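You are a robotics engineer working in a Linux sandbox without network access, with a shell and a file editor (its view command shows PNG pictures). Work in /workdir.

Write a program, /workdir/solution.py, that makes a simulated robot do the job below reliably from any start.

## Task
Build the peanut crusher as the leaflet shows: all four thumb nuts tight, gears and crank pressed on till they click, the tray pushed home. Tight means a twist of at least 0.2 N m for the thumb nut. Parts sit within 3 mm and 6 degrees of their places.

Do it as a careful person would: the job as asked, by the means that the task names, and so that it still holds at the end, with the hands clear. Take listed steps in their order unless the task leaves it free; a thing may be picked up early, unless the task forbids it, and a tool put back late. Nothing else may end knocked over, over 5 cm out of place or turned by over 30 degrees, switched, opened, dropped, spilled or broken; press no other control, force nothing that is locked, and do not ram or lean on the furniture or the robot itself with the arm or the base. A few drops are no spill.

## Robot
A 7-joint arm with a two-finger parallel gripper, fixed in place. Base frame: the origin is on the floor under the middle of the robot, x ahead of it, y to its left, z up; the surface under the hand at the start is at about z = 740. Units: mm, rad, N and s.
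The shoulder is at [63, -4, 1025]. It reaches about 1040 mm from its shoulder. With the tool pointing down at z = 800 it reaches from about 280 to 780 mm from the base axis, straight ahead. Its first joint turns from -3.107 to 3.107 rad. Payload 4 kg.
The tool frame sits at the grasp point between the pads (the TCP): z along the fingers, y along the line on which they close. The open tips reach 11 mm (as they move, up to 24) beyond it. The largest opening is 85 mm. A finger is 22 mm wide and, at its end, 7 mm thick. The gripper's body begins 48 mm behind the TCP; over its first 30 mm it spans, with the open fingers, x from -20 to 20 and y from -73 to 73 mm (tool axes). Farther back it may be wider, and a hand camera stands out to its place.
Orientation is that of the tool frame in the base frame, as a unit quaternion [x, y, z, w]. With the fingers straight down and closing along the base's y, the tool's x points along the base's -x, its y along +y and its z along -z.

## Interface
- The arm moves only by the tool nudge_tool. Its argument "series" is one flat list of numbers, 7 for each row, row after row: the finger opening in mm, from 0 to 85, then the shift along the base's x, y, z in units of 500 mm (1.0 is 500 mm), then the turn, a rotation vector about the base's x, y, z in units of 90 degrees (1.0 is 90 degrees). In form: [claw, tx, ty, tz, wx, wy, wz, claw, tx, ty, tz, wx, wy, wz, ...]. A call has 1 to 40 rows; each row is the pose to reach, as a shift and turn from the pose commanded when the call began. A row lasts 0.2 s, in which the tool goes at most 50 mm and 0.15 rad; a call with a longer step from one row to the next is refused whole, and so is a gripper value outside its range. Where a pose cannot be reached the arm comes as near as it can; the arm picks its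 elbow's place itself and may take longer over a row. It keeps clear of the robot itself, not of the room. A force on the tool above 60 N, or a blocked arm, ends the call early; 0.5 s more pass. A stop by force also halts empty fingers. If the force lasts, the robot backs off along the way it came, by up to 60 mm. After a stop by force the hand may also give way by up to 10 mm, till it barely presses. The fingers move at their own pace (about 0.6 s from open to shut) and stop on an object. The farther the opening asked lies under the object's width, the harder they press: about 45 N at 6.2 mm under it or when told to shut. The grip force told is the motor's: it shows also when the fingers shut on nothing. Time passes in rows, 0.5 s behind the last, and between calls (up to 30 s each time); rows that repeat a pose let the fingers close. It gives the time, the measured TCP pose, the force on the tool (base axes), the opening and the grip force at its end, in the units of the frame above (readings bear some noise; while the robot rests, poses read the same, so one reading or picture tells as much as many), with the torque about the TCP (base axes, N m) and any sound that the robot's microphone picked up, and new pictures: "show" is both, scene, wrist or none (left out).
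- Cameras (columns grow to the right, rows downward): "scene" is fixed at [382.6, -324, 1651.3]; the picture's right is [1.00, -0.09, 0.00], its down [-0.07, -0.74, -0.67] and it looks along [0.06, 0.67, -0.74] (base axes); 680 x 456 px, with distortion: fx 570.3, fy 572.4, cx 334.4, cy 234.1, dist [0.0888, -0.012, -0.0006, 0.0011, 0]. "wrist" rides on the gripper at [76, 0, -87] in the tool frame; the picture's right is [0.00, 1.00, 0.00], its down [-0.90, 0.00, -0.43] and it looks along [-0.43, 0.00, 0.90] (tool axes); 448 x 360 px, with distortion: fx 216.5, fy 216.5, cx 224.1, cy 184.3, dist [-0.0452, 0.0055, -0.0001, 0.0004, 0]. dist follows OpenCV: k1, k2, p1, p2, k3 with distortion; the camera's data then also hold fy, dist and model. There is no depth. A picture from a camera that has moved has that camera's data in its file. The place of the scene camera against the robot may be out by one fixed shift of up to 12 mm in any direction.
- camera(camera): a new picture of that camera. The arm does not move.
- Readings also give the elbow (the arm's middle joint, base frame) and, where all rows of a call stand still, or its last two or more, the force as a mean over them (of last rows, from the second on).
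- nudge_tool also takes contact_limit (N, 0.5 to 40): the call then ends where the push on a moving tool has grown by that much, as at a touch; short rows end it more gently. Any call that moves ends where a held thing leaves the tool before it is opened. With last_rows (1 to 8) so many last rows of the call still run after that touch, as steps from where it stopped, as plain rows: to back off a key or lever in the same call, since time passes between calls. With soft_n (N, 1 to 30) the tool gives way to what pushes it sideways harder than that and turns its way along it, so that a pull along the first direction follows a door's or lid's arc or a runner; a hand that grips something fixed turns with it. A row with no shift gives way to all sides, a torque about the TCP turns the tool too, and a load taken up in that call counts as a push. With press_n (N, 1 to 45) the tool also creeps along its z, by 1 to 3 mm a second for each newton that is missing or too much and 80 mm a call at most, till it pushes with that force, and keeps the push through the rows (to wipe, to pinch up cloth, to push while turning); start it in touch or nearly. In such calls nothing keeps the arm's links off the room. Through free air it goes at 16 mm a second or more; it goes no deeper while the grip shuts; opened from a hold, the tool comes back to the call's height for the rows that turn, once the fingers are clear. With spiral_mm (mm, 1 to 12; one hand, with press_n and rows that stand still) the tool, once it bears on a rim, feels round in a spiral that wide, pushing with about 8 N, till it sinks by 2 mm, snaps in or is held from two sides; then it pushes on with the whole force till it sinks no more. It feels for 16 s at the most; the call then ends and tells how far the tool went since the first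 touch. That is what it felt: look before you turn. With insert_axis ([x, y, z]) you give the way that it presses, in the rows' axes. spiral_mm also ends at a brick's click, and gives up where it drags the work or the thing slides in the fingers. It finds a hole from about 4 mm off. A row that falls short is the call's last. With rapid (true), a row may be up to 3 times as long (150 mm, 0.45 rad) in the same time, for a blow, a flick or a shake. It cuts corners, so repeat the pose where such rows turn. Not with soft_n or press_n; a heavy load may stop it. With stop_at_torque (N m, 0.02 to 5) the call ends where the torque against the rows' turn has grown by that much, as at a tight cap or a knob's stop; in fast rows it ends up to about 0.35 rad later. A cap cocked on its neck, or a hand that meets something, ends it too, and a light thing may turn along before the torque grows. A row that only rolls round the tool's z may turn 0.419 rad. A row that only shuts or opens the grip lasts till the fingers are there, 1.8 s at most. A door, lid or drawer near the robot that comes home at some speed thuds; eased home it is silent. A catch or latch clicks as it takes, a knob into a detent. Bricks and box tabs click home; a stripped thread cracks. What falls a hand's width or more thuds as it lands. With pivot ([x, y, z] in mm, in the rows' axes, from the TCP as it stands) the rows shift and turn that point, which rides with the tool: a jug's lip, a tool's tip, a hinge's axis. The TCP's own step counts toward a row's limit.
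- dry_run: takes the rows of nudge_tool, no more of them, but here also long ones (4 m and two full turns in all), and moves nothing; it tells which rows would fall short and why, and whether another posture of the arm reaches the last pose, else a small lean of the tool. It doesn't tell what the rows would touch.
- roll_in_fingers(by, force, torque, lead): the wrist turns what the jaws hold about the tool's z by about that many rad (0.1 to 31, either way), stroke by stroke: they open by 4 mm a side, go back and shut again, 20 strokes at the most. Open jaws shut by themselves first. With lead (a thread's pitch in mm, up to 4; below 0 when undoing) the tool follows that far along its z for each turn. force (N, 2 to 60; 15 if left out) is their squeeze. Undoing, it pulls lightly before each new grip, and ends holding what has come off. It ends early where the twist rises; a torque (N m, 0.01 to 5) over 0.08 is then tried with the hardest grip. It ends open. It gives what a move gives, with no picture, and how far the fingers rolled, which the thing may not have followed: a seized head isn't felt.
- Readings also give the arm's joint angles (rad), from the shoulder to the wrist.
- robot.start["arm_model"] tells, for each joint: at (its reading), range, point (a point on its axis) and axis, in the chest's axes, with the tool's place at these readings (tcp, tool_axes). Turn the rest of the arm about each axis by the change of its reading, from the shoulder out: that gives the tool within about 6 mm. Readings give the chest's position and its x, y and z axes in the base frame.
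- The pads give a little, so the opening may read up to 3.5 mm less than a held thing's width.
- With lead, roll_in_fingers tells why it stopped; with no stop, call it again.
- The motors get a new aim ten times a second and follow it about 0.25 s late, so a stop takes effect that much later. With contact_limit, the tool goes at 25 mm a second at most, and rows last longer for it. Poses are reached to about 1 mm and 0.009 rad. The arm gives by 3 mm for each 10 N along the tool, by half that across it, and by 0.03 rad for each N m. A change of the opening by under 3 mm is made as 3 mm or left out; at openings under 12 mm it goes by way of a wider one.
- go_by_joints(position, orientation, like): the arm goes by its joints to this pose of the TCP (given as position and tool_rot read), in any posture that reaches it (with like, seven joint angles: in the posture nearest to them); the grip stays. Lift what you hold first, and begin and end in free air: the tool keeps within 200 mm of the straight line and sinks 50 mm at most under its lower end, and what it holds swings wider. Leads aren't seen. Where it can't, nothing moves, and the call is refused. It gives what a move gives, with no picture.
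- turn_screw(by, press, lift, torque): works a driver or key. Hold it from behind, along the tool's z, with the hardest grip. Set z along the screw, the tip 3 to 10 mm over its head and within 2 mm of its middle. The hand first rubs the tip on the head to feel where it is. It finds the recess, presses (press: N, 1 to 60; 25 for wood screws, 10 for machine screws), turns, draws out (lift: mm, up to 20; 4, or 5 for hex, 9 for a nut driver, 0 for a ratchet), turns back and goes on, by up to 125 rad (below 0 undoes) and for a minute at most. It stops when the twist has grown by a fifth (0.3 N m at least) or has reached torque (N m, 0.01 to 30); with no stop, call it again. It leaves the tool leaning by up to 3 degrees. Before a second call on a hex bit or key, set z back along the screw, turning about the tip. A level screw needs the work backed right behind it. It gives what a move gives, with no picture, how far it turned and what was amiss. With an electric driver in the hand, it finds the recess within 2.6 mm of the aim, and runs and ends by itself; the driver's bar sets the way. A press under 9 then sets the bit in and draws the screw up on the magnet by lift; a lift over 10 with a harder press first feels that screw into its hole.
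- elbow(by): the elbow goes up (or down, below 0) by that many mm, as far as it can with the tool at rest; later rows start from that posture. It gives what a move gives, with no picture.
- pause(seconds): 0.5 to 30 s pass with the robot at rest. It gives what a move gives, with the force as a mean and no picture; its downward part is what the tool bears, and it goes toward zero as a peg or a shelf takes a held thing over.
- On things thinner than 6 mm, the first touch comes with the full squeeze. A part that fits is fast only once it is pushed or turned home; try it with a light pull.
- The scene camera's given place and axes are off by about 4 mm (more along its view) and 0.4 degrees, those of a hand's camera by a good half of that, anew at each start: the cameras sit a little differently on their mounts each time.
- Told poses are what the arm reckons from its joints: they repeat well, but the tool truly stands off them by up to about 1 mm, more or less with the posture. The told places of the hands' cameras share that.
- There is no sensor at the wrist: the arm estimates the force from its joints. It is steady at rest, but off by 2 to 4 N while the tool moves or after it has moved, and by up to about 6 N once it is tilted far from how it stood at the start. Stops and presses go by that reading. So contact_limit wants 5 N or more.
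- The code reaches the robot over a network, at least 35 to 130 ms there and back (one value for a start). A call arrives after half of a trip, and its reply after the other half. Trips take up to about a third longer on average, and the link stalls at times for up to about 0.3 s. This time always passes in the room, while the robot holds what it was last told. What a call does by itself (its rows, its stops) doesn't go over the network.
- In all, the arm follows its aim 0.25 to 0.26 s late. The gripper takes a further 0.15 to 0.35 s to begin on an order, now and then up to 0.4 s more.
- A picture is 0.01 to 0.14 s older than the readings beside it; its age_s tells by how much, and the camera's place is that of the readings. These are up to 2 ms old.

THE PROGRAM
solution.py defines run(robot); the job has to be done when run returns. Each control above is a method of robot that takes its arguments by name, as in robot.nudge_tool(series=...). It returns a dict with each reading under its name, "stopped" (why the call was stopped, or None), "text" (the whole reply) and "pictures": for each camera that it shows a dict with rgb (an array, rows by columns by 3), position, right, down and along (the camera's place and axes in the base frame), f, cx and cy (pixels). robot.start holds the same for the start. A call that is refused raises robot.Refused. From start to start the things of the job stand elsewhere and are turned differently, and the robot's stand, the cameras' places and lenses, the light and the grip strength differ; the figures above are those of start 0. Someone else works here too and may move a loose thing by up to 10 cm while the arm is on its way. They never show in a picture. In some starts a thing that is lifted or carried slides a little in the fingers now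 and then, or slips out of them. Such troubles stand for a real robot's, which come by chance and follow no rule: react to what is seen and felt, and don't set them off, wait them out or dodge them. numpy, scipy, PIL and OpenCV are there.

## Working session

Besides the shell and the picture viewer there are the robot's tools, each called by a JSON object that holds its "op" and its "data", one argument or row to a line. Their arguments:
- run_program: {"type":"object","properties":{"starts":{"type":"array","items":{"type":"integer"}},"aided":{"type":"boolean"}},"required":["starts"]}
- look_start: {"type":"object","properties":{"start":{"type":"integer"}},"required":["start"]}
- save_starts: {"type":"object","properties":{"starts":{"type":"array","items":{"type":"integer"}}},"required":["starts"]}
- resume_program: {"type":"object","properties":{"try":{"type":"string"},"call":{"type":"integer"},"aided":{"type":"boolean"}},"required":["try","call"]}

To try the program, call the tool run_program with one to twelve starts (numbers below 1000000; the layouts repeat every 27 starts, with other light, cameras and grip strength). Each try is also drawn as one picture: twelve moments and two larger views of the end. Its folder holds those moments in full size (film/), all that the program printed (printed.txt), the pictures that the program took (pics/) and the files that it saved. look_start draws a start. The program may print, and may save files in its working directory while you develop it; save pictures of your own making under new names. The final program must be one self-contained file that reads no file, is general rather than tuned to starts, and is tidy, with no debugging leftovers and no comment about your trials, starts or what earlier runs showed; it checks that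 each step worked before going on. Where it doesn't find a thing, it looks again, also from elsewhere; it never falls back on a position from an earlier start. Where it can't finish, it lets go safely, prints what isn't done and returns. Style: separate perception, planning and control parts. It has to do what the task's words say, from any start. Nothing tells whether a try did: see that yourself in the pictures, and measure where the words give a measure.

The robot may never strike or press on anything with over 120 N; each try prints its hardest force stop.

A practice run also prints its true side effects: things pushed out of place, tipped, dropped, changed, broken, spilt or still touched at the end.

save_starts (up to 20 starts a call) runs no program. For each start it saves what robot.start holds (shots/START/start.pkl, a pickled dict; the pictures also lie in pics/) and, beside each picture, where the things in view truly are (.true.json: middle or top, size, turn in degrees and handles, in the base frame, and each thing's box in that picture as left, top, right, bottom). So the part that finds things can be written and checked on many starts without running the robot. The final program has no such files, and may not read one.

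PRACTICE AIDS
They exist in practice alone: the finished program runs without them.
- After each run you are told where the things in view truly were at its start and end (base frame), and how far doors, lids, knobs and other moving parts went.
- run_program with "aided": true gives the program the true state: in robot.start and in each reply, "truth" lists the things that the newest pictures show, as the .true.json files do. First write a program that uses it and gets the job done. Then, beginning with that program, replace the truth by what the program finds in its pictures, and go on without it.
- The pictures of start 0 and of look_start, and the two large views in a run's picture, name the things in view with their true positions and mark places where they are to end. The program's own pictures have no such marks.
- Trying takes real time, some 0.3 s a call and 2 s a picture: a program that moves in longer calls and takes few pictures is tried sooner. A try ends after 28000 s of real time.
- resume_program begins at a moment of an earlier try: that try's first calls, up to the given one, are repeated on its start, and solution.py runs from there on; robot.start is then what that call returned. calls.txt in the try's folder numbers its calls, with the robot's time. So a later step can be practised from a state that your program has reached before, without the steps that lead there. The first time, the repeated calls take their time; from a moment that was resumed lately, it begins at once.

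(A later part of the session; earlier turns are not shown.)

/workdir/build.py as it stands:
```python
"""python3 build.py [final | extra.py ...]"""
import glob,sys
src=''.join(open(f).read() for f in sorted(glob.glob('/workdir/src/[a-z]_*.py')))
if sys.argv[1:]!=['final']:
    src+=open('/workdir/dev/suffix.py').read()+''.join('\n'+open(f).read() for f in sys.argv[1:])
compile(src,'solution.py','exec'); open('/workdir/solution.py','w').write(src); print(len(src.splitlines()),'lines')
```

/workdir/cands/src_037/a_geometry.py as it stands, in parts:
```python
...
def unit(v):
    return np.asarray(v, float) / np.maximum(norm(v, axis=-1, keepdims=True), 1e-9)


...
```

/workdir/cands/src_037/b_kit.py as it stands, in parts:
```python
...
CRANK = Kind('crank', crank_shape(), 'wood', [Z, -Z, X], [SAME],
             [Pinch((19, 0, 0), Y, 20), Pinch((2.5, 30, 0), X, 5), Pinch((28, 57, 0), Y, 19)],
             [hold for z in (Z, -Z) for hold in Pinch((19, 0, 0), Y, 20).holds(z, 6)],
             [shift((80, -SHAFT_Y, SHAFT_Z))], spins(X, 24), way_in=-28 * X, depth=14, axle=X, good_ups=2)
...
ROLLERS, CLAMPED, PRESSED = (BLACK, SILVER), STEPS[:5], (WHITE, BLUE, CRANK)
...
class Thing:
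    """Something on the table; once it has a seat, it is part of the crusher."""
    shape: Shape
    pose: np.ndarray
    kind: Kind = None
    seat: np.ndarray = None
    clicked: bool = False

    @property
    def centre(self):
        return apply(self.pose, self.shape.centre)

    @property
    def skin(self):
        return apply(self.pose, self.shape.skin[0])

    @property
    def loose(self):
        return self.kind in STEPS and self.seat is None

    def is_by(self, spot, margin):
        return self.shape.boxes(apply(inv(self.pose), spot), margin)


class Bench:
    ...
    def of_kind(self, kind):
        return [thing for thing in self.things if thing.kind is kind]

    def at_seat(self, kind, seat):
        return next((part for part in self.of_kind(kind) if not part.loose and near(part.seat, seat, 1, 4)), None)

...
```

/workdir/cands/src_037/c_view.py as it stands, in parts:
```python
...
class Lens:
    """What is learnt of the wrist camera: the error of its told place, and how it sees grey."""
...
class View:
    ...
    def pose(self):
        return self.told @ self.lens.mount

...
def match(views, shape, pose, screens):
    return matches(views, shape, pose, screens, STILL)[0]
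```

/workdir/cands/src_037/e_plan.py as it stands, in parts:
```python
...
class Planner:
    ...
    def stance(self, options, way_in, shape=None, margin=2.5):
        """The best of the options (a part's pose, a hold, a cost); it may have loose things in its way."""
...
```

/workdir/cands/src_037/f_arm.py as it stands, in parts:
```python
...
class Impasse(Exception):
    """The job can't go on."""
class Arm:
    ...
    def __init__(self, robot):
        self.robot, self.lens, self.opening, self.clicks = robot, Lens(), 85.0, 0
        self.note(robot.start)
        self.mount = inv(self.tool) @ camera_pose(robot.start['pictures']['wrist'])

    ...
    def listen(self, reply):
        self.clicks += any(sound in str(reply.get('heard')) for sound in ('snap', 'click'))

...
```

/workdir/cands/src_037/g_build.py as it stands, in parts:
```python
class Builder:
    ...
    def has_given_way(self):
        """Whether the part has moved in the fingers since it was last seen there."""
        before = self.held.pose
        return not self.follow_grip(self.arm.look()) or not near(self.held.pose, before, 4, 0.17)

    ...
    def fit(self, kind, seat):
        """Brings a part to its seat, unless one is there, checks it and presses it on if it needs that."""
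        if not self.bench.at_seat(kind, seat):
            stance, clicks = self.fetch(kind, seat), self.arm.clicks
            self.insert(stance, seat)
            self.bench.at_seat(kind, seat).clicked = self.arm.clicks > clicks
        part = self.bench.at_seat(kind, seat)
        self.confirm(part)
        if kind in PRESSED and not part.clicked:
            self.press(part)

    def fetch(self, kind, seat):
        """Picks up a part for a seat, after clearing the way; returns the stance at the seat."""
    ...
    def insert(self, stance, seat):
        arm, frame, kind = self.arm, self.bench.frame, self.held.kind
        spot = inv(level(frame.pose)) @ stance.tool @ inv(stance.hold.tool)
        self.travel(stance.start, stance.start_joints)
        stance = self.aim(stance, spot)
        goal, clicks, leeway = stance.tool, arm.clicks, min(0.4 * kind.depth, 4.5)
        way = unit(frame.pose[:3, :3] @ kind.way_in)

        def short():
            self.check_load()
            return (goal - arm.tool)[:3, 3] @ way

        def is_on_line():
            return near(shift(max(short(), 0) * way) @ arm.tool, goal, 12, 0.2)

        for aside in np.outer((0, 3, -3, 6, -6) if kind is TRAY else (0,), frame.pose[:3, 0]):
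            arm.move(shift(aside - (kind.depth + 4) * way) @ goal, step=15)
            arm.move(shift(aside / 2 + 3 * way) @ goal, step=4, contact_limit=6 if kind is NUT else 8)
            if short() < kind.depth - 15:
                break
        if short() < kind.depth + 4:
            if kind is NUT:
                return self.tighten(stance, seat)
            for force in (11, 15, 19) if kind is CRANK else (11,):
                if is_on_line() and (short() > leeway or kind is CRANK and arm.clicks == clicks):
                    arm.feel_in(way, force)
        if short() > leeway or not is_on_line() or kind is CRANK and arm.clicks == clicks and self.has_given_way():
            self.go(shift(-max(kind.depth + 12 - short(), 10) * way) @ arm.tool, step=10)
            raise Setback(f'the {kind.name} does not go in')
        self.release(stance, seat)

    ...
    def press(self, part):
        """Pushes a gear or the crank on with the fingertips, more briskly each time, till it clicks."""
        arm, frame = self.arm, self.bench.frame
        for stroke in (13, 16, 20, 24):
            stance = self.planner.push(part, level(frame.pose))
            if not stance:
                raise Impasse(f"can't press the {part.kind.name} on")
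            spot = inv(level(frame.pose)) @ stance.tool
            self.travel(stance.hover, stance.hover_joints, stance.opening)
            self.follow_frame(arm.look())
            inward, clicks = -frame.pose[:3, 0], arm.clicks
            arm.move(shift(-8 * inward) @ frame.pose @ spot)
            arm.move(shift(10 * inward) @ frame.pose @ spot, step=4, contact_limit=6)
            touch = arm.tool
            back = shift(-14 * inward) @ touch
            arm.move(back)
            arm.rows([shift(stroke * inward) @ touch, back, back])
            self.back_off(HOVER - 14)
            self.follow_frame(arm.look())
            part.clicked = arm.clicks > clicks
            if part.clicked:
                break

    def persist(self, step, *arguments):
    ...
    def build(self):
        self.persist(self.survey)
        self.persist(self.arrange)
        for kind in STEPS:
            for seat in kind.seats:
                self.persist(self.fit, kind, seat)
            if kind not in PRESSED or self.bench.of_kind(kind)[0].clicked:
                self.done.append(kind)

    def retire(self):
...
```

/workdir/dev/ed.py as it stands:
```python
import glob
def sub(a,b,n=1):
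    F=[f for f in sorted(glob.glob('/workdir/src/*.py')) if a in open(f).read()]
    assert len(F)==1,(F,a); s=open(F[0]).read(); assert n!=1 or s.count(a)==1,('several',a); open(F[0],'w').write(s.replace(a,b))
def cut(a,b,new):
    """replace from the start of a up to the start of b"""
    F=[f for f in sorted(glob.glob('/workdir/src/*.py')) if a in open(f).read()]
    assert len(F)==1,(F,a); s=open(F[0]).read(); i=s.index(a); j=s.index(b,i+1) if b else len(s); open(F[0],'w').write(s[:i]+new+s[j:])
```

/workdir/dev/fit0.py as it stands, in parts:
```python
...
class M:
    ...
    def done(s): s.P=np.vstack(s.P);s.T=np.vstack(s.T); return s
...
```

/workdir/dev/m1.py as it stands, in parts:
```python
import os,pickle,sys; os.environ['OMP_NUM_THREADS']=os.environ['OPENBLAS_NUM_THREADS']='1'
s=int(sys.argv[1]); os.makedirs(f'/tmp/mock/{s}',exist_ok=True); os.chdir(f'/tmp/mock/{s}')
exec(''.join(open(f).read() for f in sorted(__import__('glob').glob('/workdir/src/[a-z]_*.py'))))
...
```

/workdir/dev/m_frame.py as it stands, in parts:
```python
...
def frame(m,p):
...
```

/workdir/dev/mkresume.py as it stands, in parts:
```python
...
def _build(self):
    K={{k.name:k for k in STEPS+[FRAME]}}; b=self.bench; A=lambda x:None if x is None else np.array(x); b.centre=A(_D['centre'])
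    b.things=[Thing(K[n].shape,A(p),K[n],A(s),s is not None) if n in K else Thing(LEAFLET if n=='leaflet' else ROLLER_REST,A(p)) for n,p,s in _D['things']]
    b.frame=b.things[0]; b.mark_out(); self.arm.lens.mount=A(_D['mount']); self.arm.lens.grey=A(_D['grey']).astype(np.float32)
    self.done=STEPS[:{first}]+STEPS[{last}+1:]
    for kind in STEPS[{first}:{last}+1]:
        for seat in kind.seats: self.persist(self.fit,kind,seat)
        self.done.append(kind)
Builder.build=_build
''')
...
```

View /tmp/ends.png

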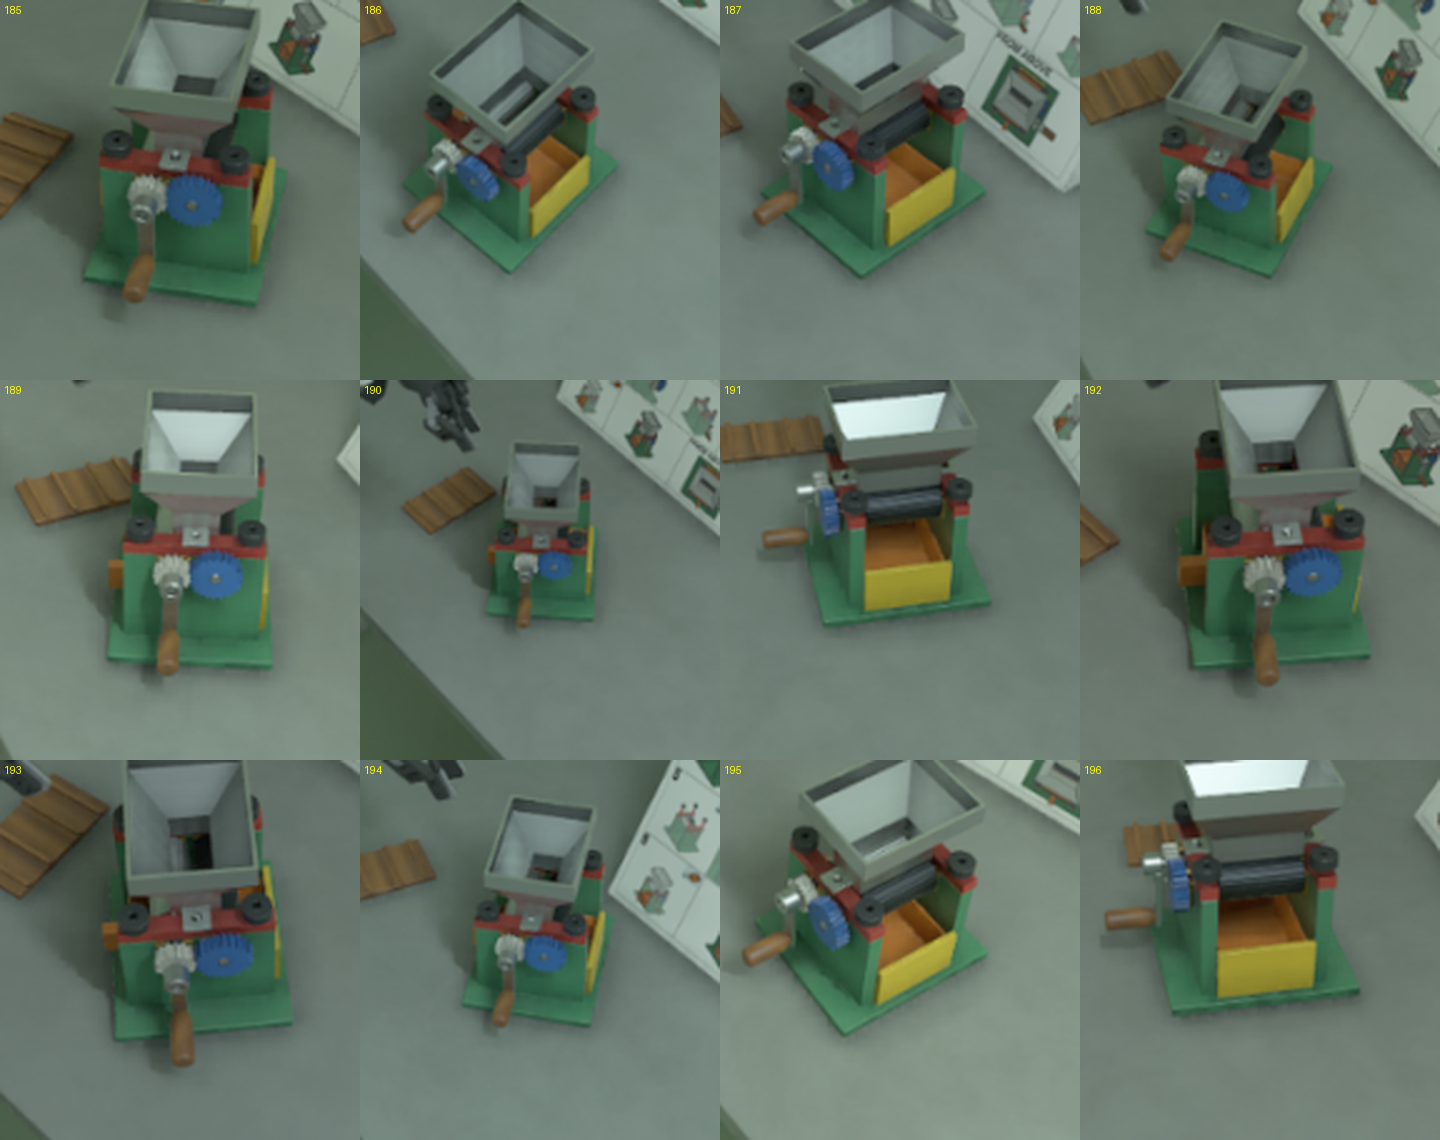

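```bash
cd /workdir/runs; grep -n -A32 "> press" 033_start161/log.txt | cut -c1-170 | head -48; python3 - <<'EOF'
import glob,collections,re
C=collections.Counter()
for f in sorted(glob.glob('/workdir/runs/03[013]_start*/log.txt')):
    L=open(f).read().split('\n'); n=None
    for l in L:
        s=l.strip()
        if s.startswith('> press'): n=0; name=s[:28]
        elif n is not None and s.startswith('> follow_frame'): n+=1
        elif n is not None and re.match(r'[<!] press|> fit|> retire',s): C[(name,n)]+=1; n=None
print(sorted(C.items()))
EOF
```

```text
511: > press small white gear@[416.0, -63.7, 840.8, 127.6, -77.9, -90.0]
512-  #289 t1205 4r o15 d[0.0, 0.0, 0.0] err[0.9, 0.7, -0.5]  p[347.0, -117.3, 840.6] F[0.1, -2.8, -3.3] w15.7 q[-1.4, 1.3, 0.0, 2.2, -1.1, 1.4, -0.7]
513-  #290 t1206 2r o15 d[-12.1, -9.1, 0.0] err[1.0, 0.4, -0.3]  p[335.2, -126.6, 840.7] F[0.3, -3.9, -1.6] w15.7 q[-1.4, 1.3, 0.1, 2.1, -1.0, 1.5, -0.8]
514-  view 53
515-  < track_frame [485.2, -34.6, 739.9, -142.3, -0.0, 0.1] (1.2s) q 0.74 TRUE [484.0, -33.0, 805.0] yaw -142.0 err [1.1, -1.4, 0.4]
516-  #292 t1210 4r o15 d[49.0, 37.7, -0.1] err[0.5, 1.2, -0.6]  p[383.9, -88.0, 840.3] F[-0.4, -4.2, -4.3] w15.7 q[-1.3, 1.3, -0.0, 2.2, -1.2, 1.4, -0.7]
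517-  #293 t1211 6r o15 d[14.2, 10.8, 0.1] err[-4.3, -2.8, -0.1] {'contact_limit': 6} p[393.4, -81.0, 840.8] F[-1.5, -4.7, -3.0] w15.7 q[-1.3, 1.3, -0.1, 2.2, -1.2, 1.4, 
518-  #294 t1212 2r o15 d[-11.1, -8.6, 0.0] err[0.1, -0.4, -0.5]  p[382.4, -90.0, 840.3] F[-0.2, -2.7, -3.3] w15.7 q[-1.3, 1.3, -0.0, 2.2, -1.2, 1.4, -0.7]
519-  #295 t1213 3r o15 d[-0.0, 0.1, 0.1] err[0.5, -0.2, -0.1]  p[382.8, -89.8, 840.7] F[0.6, -4.1, -3.0] w15.7 q[-1.3, 1.3, -0.0, 2.2, -1.2, 1.4, -0.7] HEARD snap
520-  #296 t1215 4r o15 d[-44.0, -34.3, -0.1] err[0.2, -0.3, 0.2]  p[338.6, -124.2, 840.9] F[1.1, -2.9, -2.8] w15.7 q[-1.4, 1.3, 0.1, 2.1, -1.1, 1.5, -0.8]
521-  view 54
522-  < track_frame [486.1, -33.6, 739.9, -142.6, 0.0, 0.1] (1.2s) q 0.72 TRUE [485.0, -33.0, 805.0] yaw -142.0 err [1.0, -0.5, 0.4]
523-> fit large blue gear [72.5, 18.7, 101.0, 0.0, 90.0, 0.0]
524- > take large blue gear@[638.8, -194.2, 745.8, 14.6, 0.0, -0.0]
525-   #298 t1218 4r o60 d[0.0, 0.0, 0.0] err[0.4, -0.0, 0.2]  p[338.8, -124.0, 841.0] F[1.2, -2.8, -2.7] w60.8 q[-1.4, 1.3, 0.1, 2.1, -1.1, 1.5, -0.8]
526-   #299 t1220 2r o60 d[0.3, -0.0, 23.0] err[-0.1, 0.1, -0.4]  p[338.7, -123.9, 863.4] F[-0.3, -3.9, -3.4] w60.8 q[-1.4, 1.2, 0.1, 2.2, -1.1, 1.5, -0.8]
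527-   #300 t1222 JOINTS err[0.6, 0.2, -0.3] dq0.22  p[383.1, -157.6, 851.8] F[-0.8, -1.8, -3.4] w60.8 q[-0.9, 0.8, -0.1, 1.6, -0.4, 1.4, -0.9]
528-   #301 t1224 JOINTS err[0.1, 0.3, -0.6] dq0.18  p[489.1, -199.6, 850.8] F[-1.2, -0.8, -3.1] w60.8 q[-0.7, 0.8, -0.2, 1.3, -0.1, 1.3, -0.9]
529-   #302 t1225 JOINTS err[0.3, -0.1, 0.1] dq0.07  p[607.7, -201.0, 846.2] F[-1.5, -1.2, -1.1] w60.8 q[-0.4, 0.9, 0.0, 1.2, -0.1, 1.2, -0.7]
530-   #303 t1226 JOINTS err[-0.0, 0.1, -0.3] dq0.02  p[638.8, -194.1, 838.9] F[0.1, 0.0, -2.4] w60.8 q[-0.3, 0.9, 0.0, 1.1, -0.0, 1.1, -0.7]
531-   #304 t1227 2r o60 d[0.0, -0.0, -5.0] err[0.1, -0.2, 0.1]  p[638.9, -194.4, 834.2] F[-0.2, 0.0, -1.9] w60.8 q[-0.3, 0.9, 0.0, 1.1, -0.0, 1.1, -0.7]
532-   view 55
533-   < sight [638.2, -192.7, 745.8, 37.8, 0.0, 0.0] (0.8s) q 0.56 moved [-0.6, 1.4, -0.1] TRUE [637.0, -193.0, 746.0] yaw -50.0 err [1.2, 0.3, -0.2]
534-  < approach Move(large blue gear@[638.2, -192.7, 745.8, 37.8, 0.0, 0.0] St([638.2, -192.8, 764.1, -52.2, 0.0, 180.0] q[-0.3, 1.0, 0.0, 1.2, -0.0, 1.0, -0.6] o60 c0.0
535-  > close_on large blue gear@[638.2, -192.7, 745.8, 37.8, 0.0, 0.0] St([638.2, -192.8, 764.1, -52.2, 0.0, 180.0] q[-0.3, 1.0, 0.0, 1.2, -0.0, 1.0, -0.6] o60 c0.0 b[])
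536-   #306 t1229 4r o60 d[-0.6, 1.5, -40.1] err[-0.6, 0.6, 0.1]  p[637.6, -192.2, 794.2] F[-1.5, -0.7, -2.6] w60.8 q[-0.3, 0.9, -0.0, 1.2, 0.0, 1.0, -0.6]
537-   #307 t1231 5r o60 d[0.1, -0.1, -30.0] err[0.1, -0.0, -0.5] {'contact_limit': 10} p[638.3, -192.8, 763.6] F[-0.7, 0.2, -0.5] w60.8 q[-0.3, 1.0, -0.0, 1.2, -0.0, 1.0
538-   #308 t1233 4r o36 d[0.0, 0.0, 0.0] err[0.0, -0.0, -0.3]  p[638.3, -192.8, 763.7] F[-1.1, 0.0, -0.4] w42.9 q[-0.3, 1.0, -0.0, 1.2, -0.0, 1.0, -0.6]
539-  < close_on True (0.0s) 
540-  #309 t1234 4r o36 d[-0.0, 0.0, 30.1] err[0.2, 0.1, 0.1]  p[638.4, -192.7, 794.2] F[-0.1, -0.4, -2.8] w42.9 q[-0.3, 1.0, 0.0, 1.2, -0.0, 1.0, -0.6]
541- < take Move(large blue gear@[638.2, -192.7, 745.8, 37.8, 0.0, 0.0] St([638.2, -192.8, 764.1, -52.2, 0.0, 180.0] q[-0.3, 1.0, 0.0, 1.2, -0.0, 1.0, -0.6] o60 c0.0 b[])
542- > insert St([425.3, -103.6, 841.0, 127.4, 32.7, 90.0] q[-1.3, 1.3, 0.0, 2.1, -1.2, 1.5, -0.8] o60 c3.6 b[]) [72.5, 18.7, 101.0, 0.0, 90.0, 0.0]
543-  #310 t1236 4r o36 d[0.1, 0.0, 74.0] err[-0.4, 0.1, 0.4]  p[638.0, -192.6, 868.5] F[-1.5, -1.0, -1.2] w42.9 q[-0.3, 0.9, 0.0, 1.1, -0.0, 1.2, -0.6]
--
561: > press large blue gear@[439.7, -92.2, 840.7, -52.2, -58.0, 90.1]
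562-  #322 t1258 4r o15 d[0.0, 0.0, 0.0] err[-0.2, 0.4, -0.5]  p[371.5, -144.9, 840.6] F[1.7, -3.3, -3.3] w14.7 q[-1.4, 1.3, -0.1, 2.1, -1.1, 1.4, -0.9]
563-  #323 t1259 2r o15 d[-13.5, -10.5, -0.0] err[-0.1, -0.1, -0.2]  p[358.1, -155.8, 840.8] F[0.7, -3.2, -3.3] w14.4 q[-1.4, 1.3, -0.0, 2.0, -1.1, 1.5, -0.9]
564-  view 58
565-  < track_frame [485.9, -32.6, 739.8, -142.0, 0.0, 0.1] (1.1s) q 0.72 TRUE [485.0, -33.0, 805.0] yaw -142.0 err [0.9, 0.4, 0.3]
566-  #325 t1262 4r o15 d[49.5, 38.2, -0.2] err[0.1, 0.5, 0.0]  p[407.7, -117.0, 840.8] F[0.8, -4.0, -4.1] w14.4 q[-1.3, 1.3, -0.1, 2.1, -1.2, 1.4, -0.8]
567-  #326 t1264 6r o15 d[14.2, 11.0, 0.0] err[-4.6, -3.5, 0.5] {'contact_limit': 6} p[417.2, -109.9, 841.3] F[-0.3, -4.6, -3.4] w14.7 q[-1.3, 1.3, -0.1, 2.1, -1.2, 1.4, 
568-  #327 t1265 2r o15 d[-11.0, -8.6, -0.0] err[-0.5, -0.3, -1.0]  p[405.7, -118.8, 840.3] F[1.2, -2.4, -3.4] w14.7 q[-1.3, 1.3, -0.1, 2.1, -1.2, 1.4, -0.8]
569-  #328 t1266 3r o15 d[0.1, 0.1, 0.2] err[0.2, 0.4, -0.3]  p[406.4, -118.1, 841.0] F[0.6, -3.1, -2.7] w14.4 q[-1.3, 1.3, -0.1, 2.1, -1.2, 1.4, -0.8] HEARD snap
570-  #329 t1267 4r o15 d[-43.8, -34.3, -0.3] err[0.3, -0.2, -0.4]  p[362.7, -152.9, 840.5] F[0.4, -4.0, -4.4] w14.4 q[-1.4, 1.3, -0.0, 2.0, -1.1, 1.5, -0.9]
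571-  view 59
572-  < track_frame [487.1, -31.9, 739.7, -141.6, 0.0, 0.1] (1.1s) q 0.72 TRUE [486.0, -32.0, 805.0] yaw -142.0 err [1.1, 0.2, 0.2]
573-> fit crank [80.0, -18.7, 101.0, 0.0, 0.0, 0.0]
574- > take crank@[434.0, -434.2, 750.0, 114.0, -0.0, 0.0]
[(('> press large blue gear@[401', 0), 1), (('> press large blue gear@[423', 0), 1), (('> press large blue gear@[439', 0), 1), (('> press large blue gear@[446', 0), 1), (('> press large blue gear@[452', 0), 1), (('> press large blue gear@[469', 0), 1), (('> press large blue gear@[481', 0), 1), (('> press large blue gear@[487', 0), 1), (('> press large blue gear@[524', 0), 1), (('> press large blue gear@[531', 0), 1), (('> press large blue gear@[544', 0), 1), (('> press large blue gear@[547', 0), 1), (('> press large blue gear@[552', 0), 1), (('> press large blue gear@[554', 0), 1), (('> press large blue gear@[566', 0), 1), (('> press large blue gear@[575', 0), 2), (('> press large blue gear@[579', 0), 1), (('> press large blue gear@[583', 0), 1), (('> press large blue gear@[598', 0), 3), (('> press large blue gear@[601', 0), 2), (('> press large blue gear@[602', 0), 1), (('> press large blue gear@[603', 0), 1), (('> press large blue gear@[609', 0), 1), (('> press large blue gear@[610', 0), 1), (('> press large blue gear@[615', 0), 1), (('> press large blue gear@[620', 0), 1), (('> press large blue gear@[623', 0), 1), (('> press large blue gear@[626', 0), 1), (('> press large blue gear@[638', 0), 1), (('> press large blue gear@[642', 0), 1), (('> press large blue gear@[652', 0), 1), (('> press small white gear@[36', 0), 1), (('> press small white gear@[40', 0), 1), (('> press small white gear@[41', 0), 1), (('> press small white gear@[43', 0), 1), (('> press small white gear@[44', 0), 2), (('> press small white gear@[45',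 0), 2), (('> press small white gear@[48', 0), 1), (('> press small white gear@[50', 0), 2), (('> press small white gear@[51', 0), 2), (('> press small white gear@[52', 0), 1), (('> press small white gear@[53', 0), 2), (('> press small white gear@[54', 0), 3), (('> press small white gear@[56', 0), 1), (('> press small white gear@[57', 0), 9), (('> press small white gear@[58', 0), 2), (('> press small white gear@[59', 0), 1), (('> press small white gear@[60', 0), 2), (('> press small white gear@[61', 0), 1)]
```

```bash
cd /workdir/runs; python3 - <<'EOF'
import glob,collections,re
C=collections.Counter()
for f in sorted(glob.glob('/workdir/runs/03[013]_start*/log.txt')):
    n=None
    for l in open(f).read().split('\n')+['> fit']:
        s=l.strip()
        if s.startswith('> press'): n=0; heard=False; name=s[8:].split('@')[0]
        elif n is not None and "'contact_limit': 6" in s: n+=1
        elif n is not None and 'HEARD' in s: heard=True
        elif n is not None and re.match(r'! press|> fit',s): C[(name,n,heard)]+=1; n=None
print(sorted(C.items()))
EOF
```

```text
[(('large blue gear', 1, True), 34), (('large blue gear', 2, True), 1), (('small white gear', 1, True), 35)]
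```

```bash
cd /workdir/dev; grep -n "click" suffix.py mockbot.py mkresume.py m1.py | cut -c1-200; python3 - <<'EOF'
from ed import *
sub("""    seat: np.ndarray = None
    clicked: bool = False
""","""    seat: np.ndarray = None
""")
sub("""        self.robot, self.lens, self.opening, self.clicks = robot, Lens(), 85.0, 0
""","""        self.robot, self.lens, self.opening = robot, Lens(), 85.0
        self.clicked = False    # whether a click has been heard since the last part came to its seat
""")
sub("""        self.clicks += any(sound""","""        self.clicked |= any(sound""")
sub("""            stance, clicks = self.fetch(kind, seat), self.arm.clicks
            self.insert(stance, seat)
            self.bench.at_seat(kind, seat).clicked = self.arm.clicks > clicks
""","""            self.insert(self.fetch(kind, seat), seat)
""")
sub("""        if kind in PRESSED and not part.clicked:
""","""        if kind in PRESSED and not self.arm.clicked:
""")
sub("""        goal, clicks, leeway = stance.tool, arm.clicks, min(0.4 * kind.depth, 4.5)
        way = unit(frame.pose[:3, :3] @ kind.way_in)
""","""        goal, way, leeway = stance.tool, unit(frame.pose[:3, :3] @ kind.way_in), min(0.4 * kind.depth, 4.5)
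        arm.clicked = False
""")
sub("""(short() > leeway or kind is CRANK and arm.clicks == clicks):""","""(short() > leeway or kind is CRANK and not arm.clicked):""")
sub("""kind is CRANK and arm.clicks == clicks and self.has_given_way():""","""kind is CRANK and not arm.clicked and self.has_given_way():""")
sub("""            inward, clicks = -frame.pose[:3, 0], arm.clicks
""","""            inward = -frame.pose[:3, 0]
""")
sub("""            part.clicked = arm.clicks > clicks
            if part.clicked:
                break
""","""            if arm.clicked:
                return
        raise Impasse(f'the {part.kind.name} does not click')
""")
sub("""            if kind not in PRESSED or self.bench.of_kind(kind)[0].clicked:
                self.done.append(kind)
""","""            self.done.append(kind)
""")
EOF
cd /workdir; diff -r cands/src_037 src; grep -n "click" src/*.py | cut -c1-170
```

```text
diff -r cands/src_037/b_kit.py src/b_kit.py
241d240
<     clicked: bool = False
diff -r cands/src_037/f_arm.py src/f_arm.py
24c24,25
<         self.robot, self.lens, self.opening, self.clicks = robot, Lens(), 85.0, 0
---
>         self.robot, self.lens, self.opening = robot, Lens(), 85.0
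>         self.clicked = False    # whether a click has been heard since the last part came to its seat
38c39
<         self.clicks += any(sound in str(reply.get('heard')) for sound in ('snap', 'click'))
---
>         self.clicked |= any(sound in str(reply.get('heard')) for sound in ('snap', 'click'))
diff -r cands/src_037/g_build.py src/g_build.py
329,331c329
<             stance, clicks = self.fetch(kind, seat), self.arm.clicks
<             self.insert(stance, seat)
<             self.bench.at_seat(kind, seat).clicked = self.arm.clicks > clicks
---
>             self.insert(self.fetch(kind, seat), seat)
334c332
<         if kind in PRESSED and not part.clicked:
---
>         if kind in PRESSED and not self.arm.clicked:
378,379c376,377
<         goal, clicks, leeway = stance.tool, arm.clicks, min(0.4 * kind.depth, 4.5)
<         way = unit(frame.pose[:3, :3] @ kind.way_in)
---
>         goal, way, leeway = stance.tool, unit(frame.pose[:3, :3] @ kind.way_in), min(0.4 * kind.depth, 4.5)
>         arm.clicked = False
397c395
<                 if is_on_line() and (short() > leeway or kind is CRANK and arm.clicks == clicks):
---
>                 if is_on_line() and (short() > leeway or kind is CRANK and not arm.clicked):
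399c397
<         if short() > leeway or not is_on_line() or kind is CRANK and arm.clicks == clicks and self.has_given_way():
---
>         if short() > leeway or not is_on_line() or kind is CRANK and not arm.clicked and self.has_given_way():
442c440
<             inward, clicks = -frame.pose[:3, 0], arm.clicks
---
>             inward = -frame.pose[:3, 0]
451,453c449,451
<             part.clicked = arm.clicks > clicks
<             if part.clicked:
<                 break
---
>             if arm.clicked:
>                 return
>         raise Impasse(f'the {part.kind.name} does not click')
474,475c472
<             if kind not in PRESSED or self.bench.of_kind(kind)[0].clicked:
<                 self.done.append(kind)
---
>             self.done.append(kind)
src/f_arm.py:25:        self.clicked = False    # whether a click has been heard since the last part came to its seat
src/f_arm.py:39:        self.clicked |= any(sound in str(reply.get('heard')) for sound in ('snap', 'click'))
src/g_build.py:332:        if kind in PRESSED and not self.arm.clicked:
src/g_build.py:377:        arm.clicked = False
src/g_build.py:395:                if is_on_line() and (short() > leeway or kind is CRANK and not arm.clicked):
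src/g_build.py:397:        if short() > leeway or not is_on_line() or kind is CRANK and not arm.clicked and self.has_given_way():
src/g_build.py:431:        """Pushes a gear or the crank on with the fingertips, more briskly each time, till it clicks."""
src/g_build.py:449:            if arm.clicked:
src/g_build.py:451:        raise Impasse(f'the {part.kind.name} does not click')
```

```bash
cd /workdir/dev; grep -n -o ".\{60\}snap.\{40\}" mockbot.py; sed 's/^run(m)/Arm.listen=lambda s,r:None; run(m)/; s#/tmp/mock/#/tmp/mock_mute/#g' m1.py > m1_mute.py; (timeout 280 python3 m1.py 25 | tail -2 | cut -c1-100) & (timeout 280 python3 m1_mute.py 25 | tail -3 | cut -c1-120); wait; cd /workdir; python3 build.py final; awk 'length>120' solution.py | wc -l; grep -n -E "open\(|pickle|truth|start [0-9]|TODO|debug" solution.py; rm -rf cands/src_039; cp -r src cands/src_039
```

```text
Stopped: the small white gear does not click.
Not done: small white gear, large blue gear, crank, hopper, catch tray.
25 t 988 calls 251 cpu 8 aside 1 drag 0 refused 0 short 0 {('rows', 'short black roller'): 4, ('rows', 'clamp bar'): 12,
The peanut crusher is built.
25 t 1147 calls 367 cpu 15 aside 4 drag 0 refused 0 short 0 {('rows', 'short black roller'): 4, ('ro
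2186 lines
0
```

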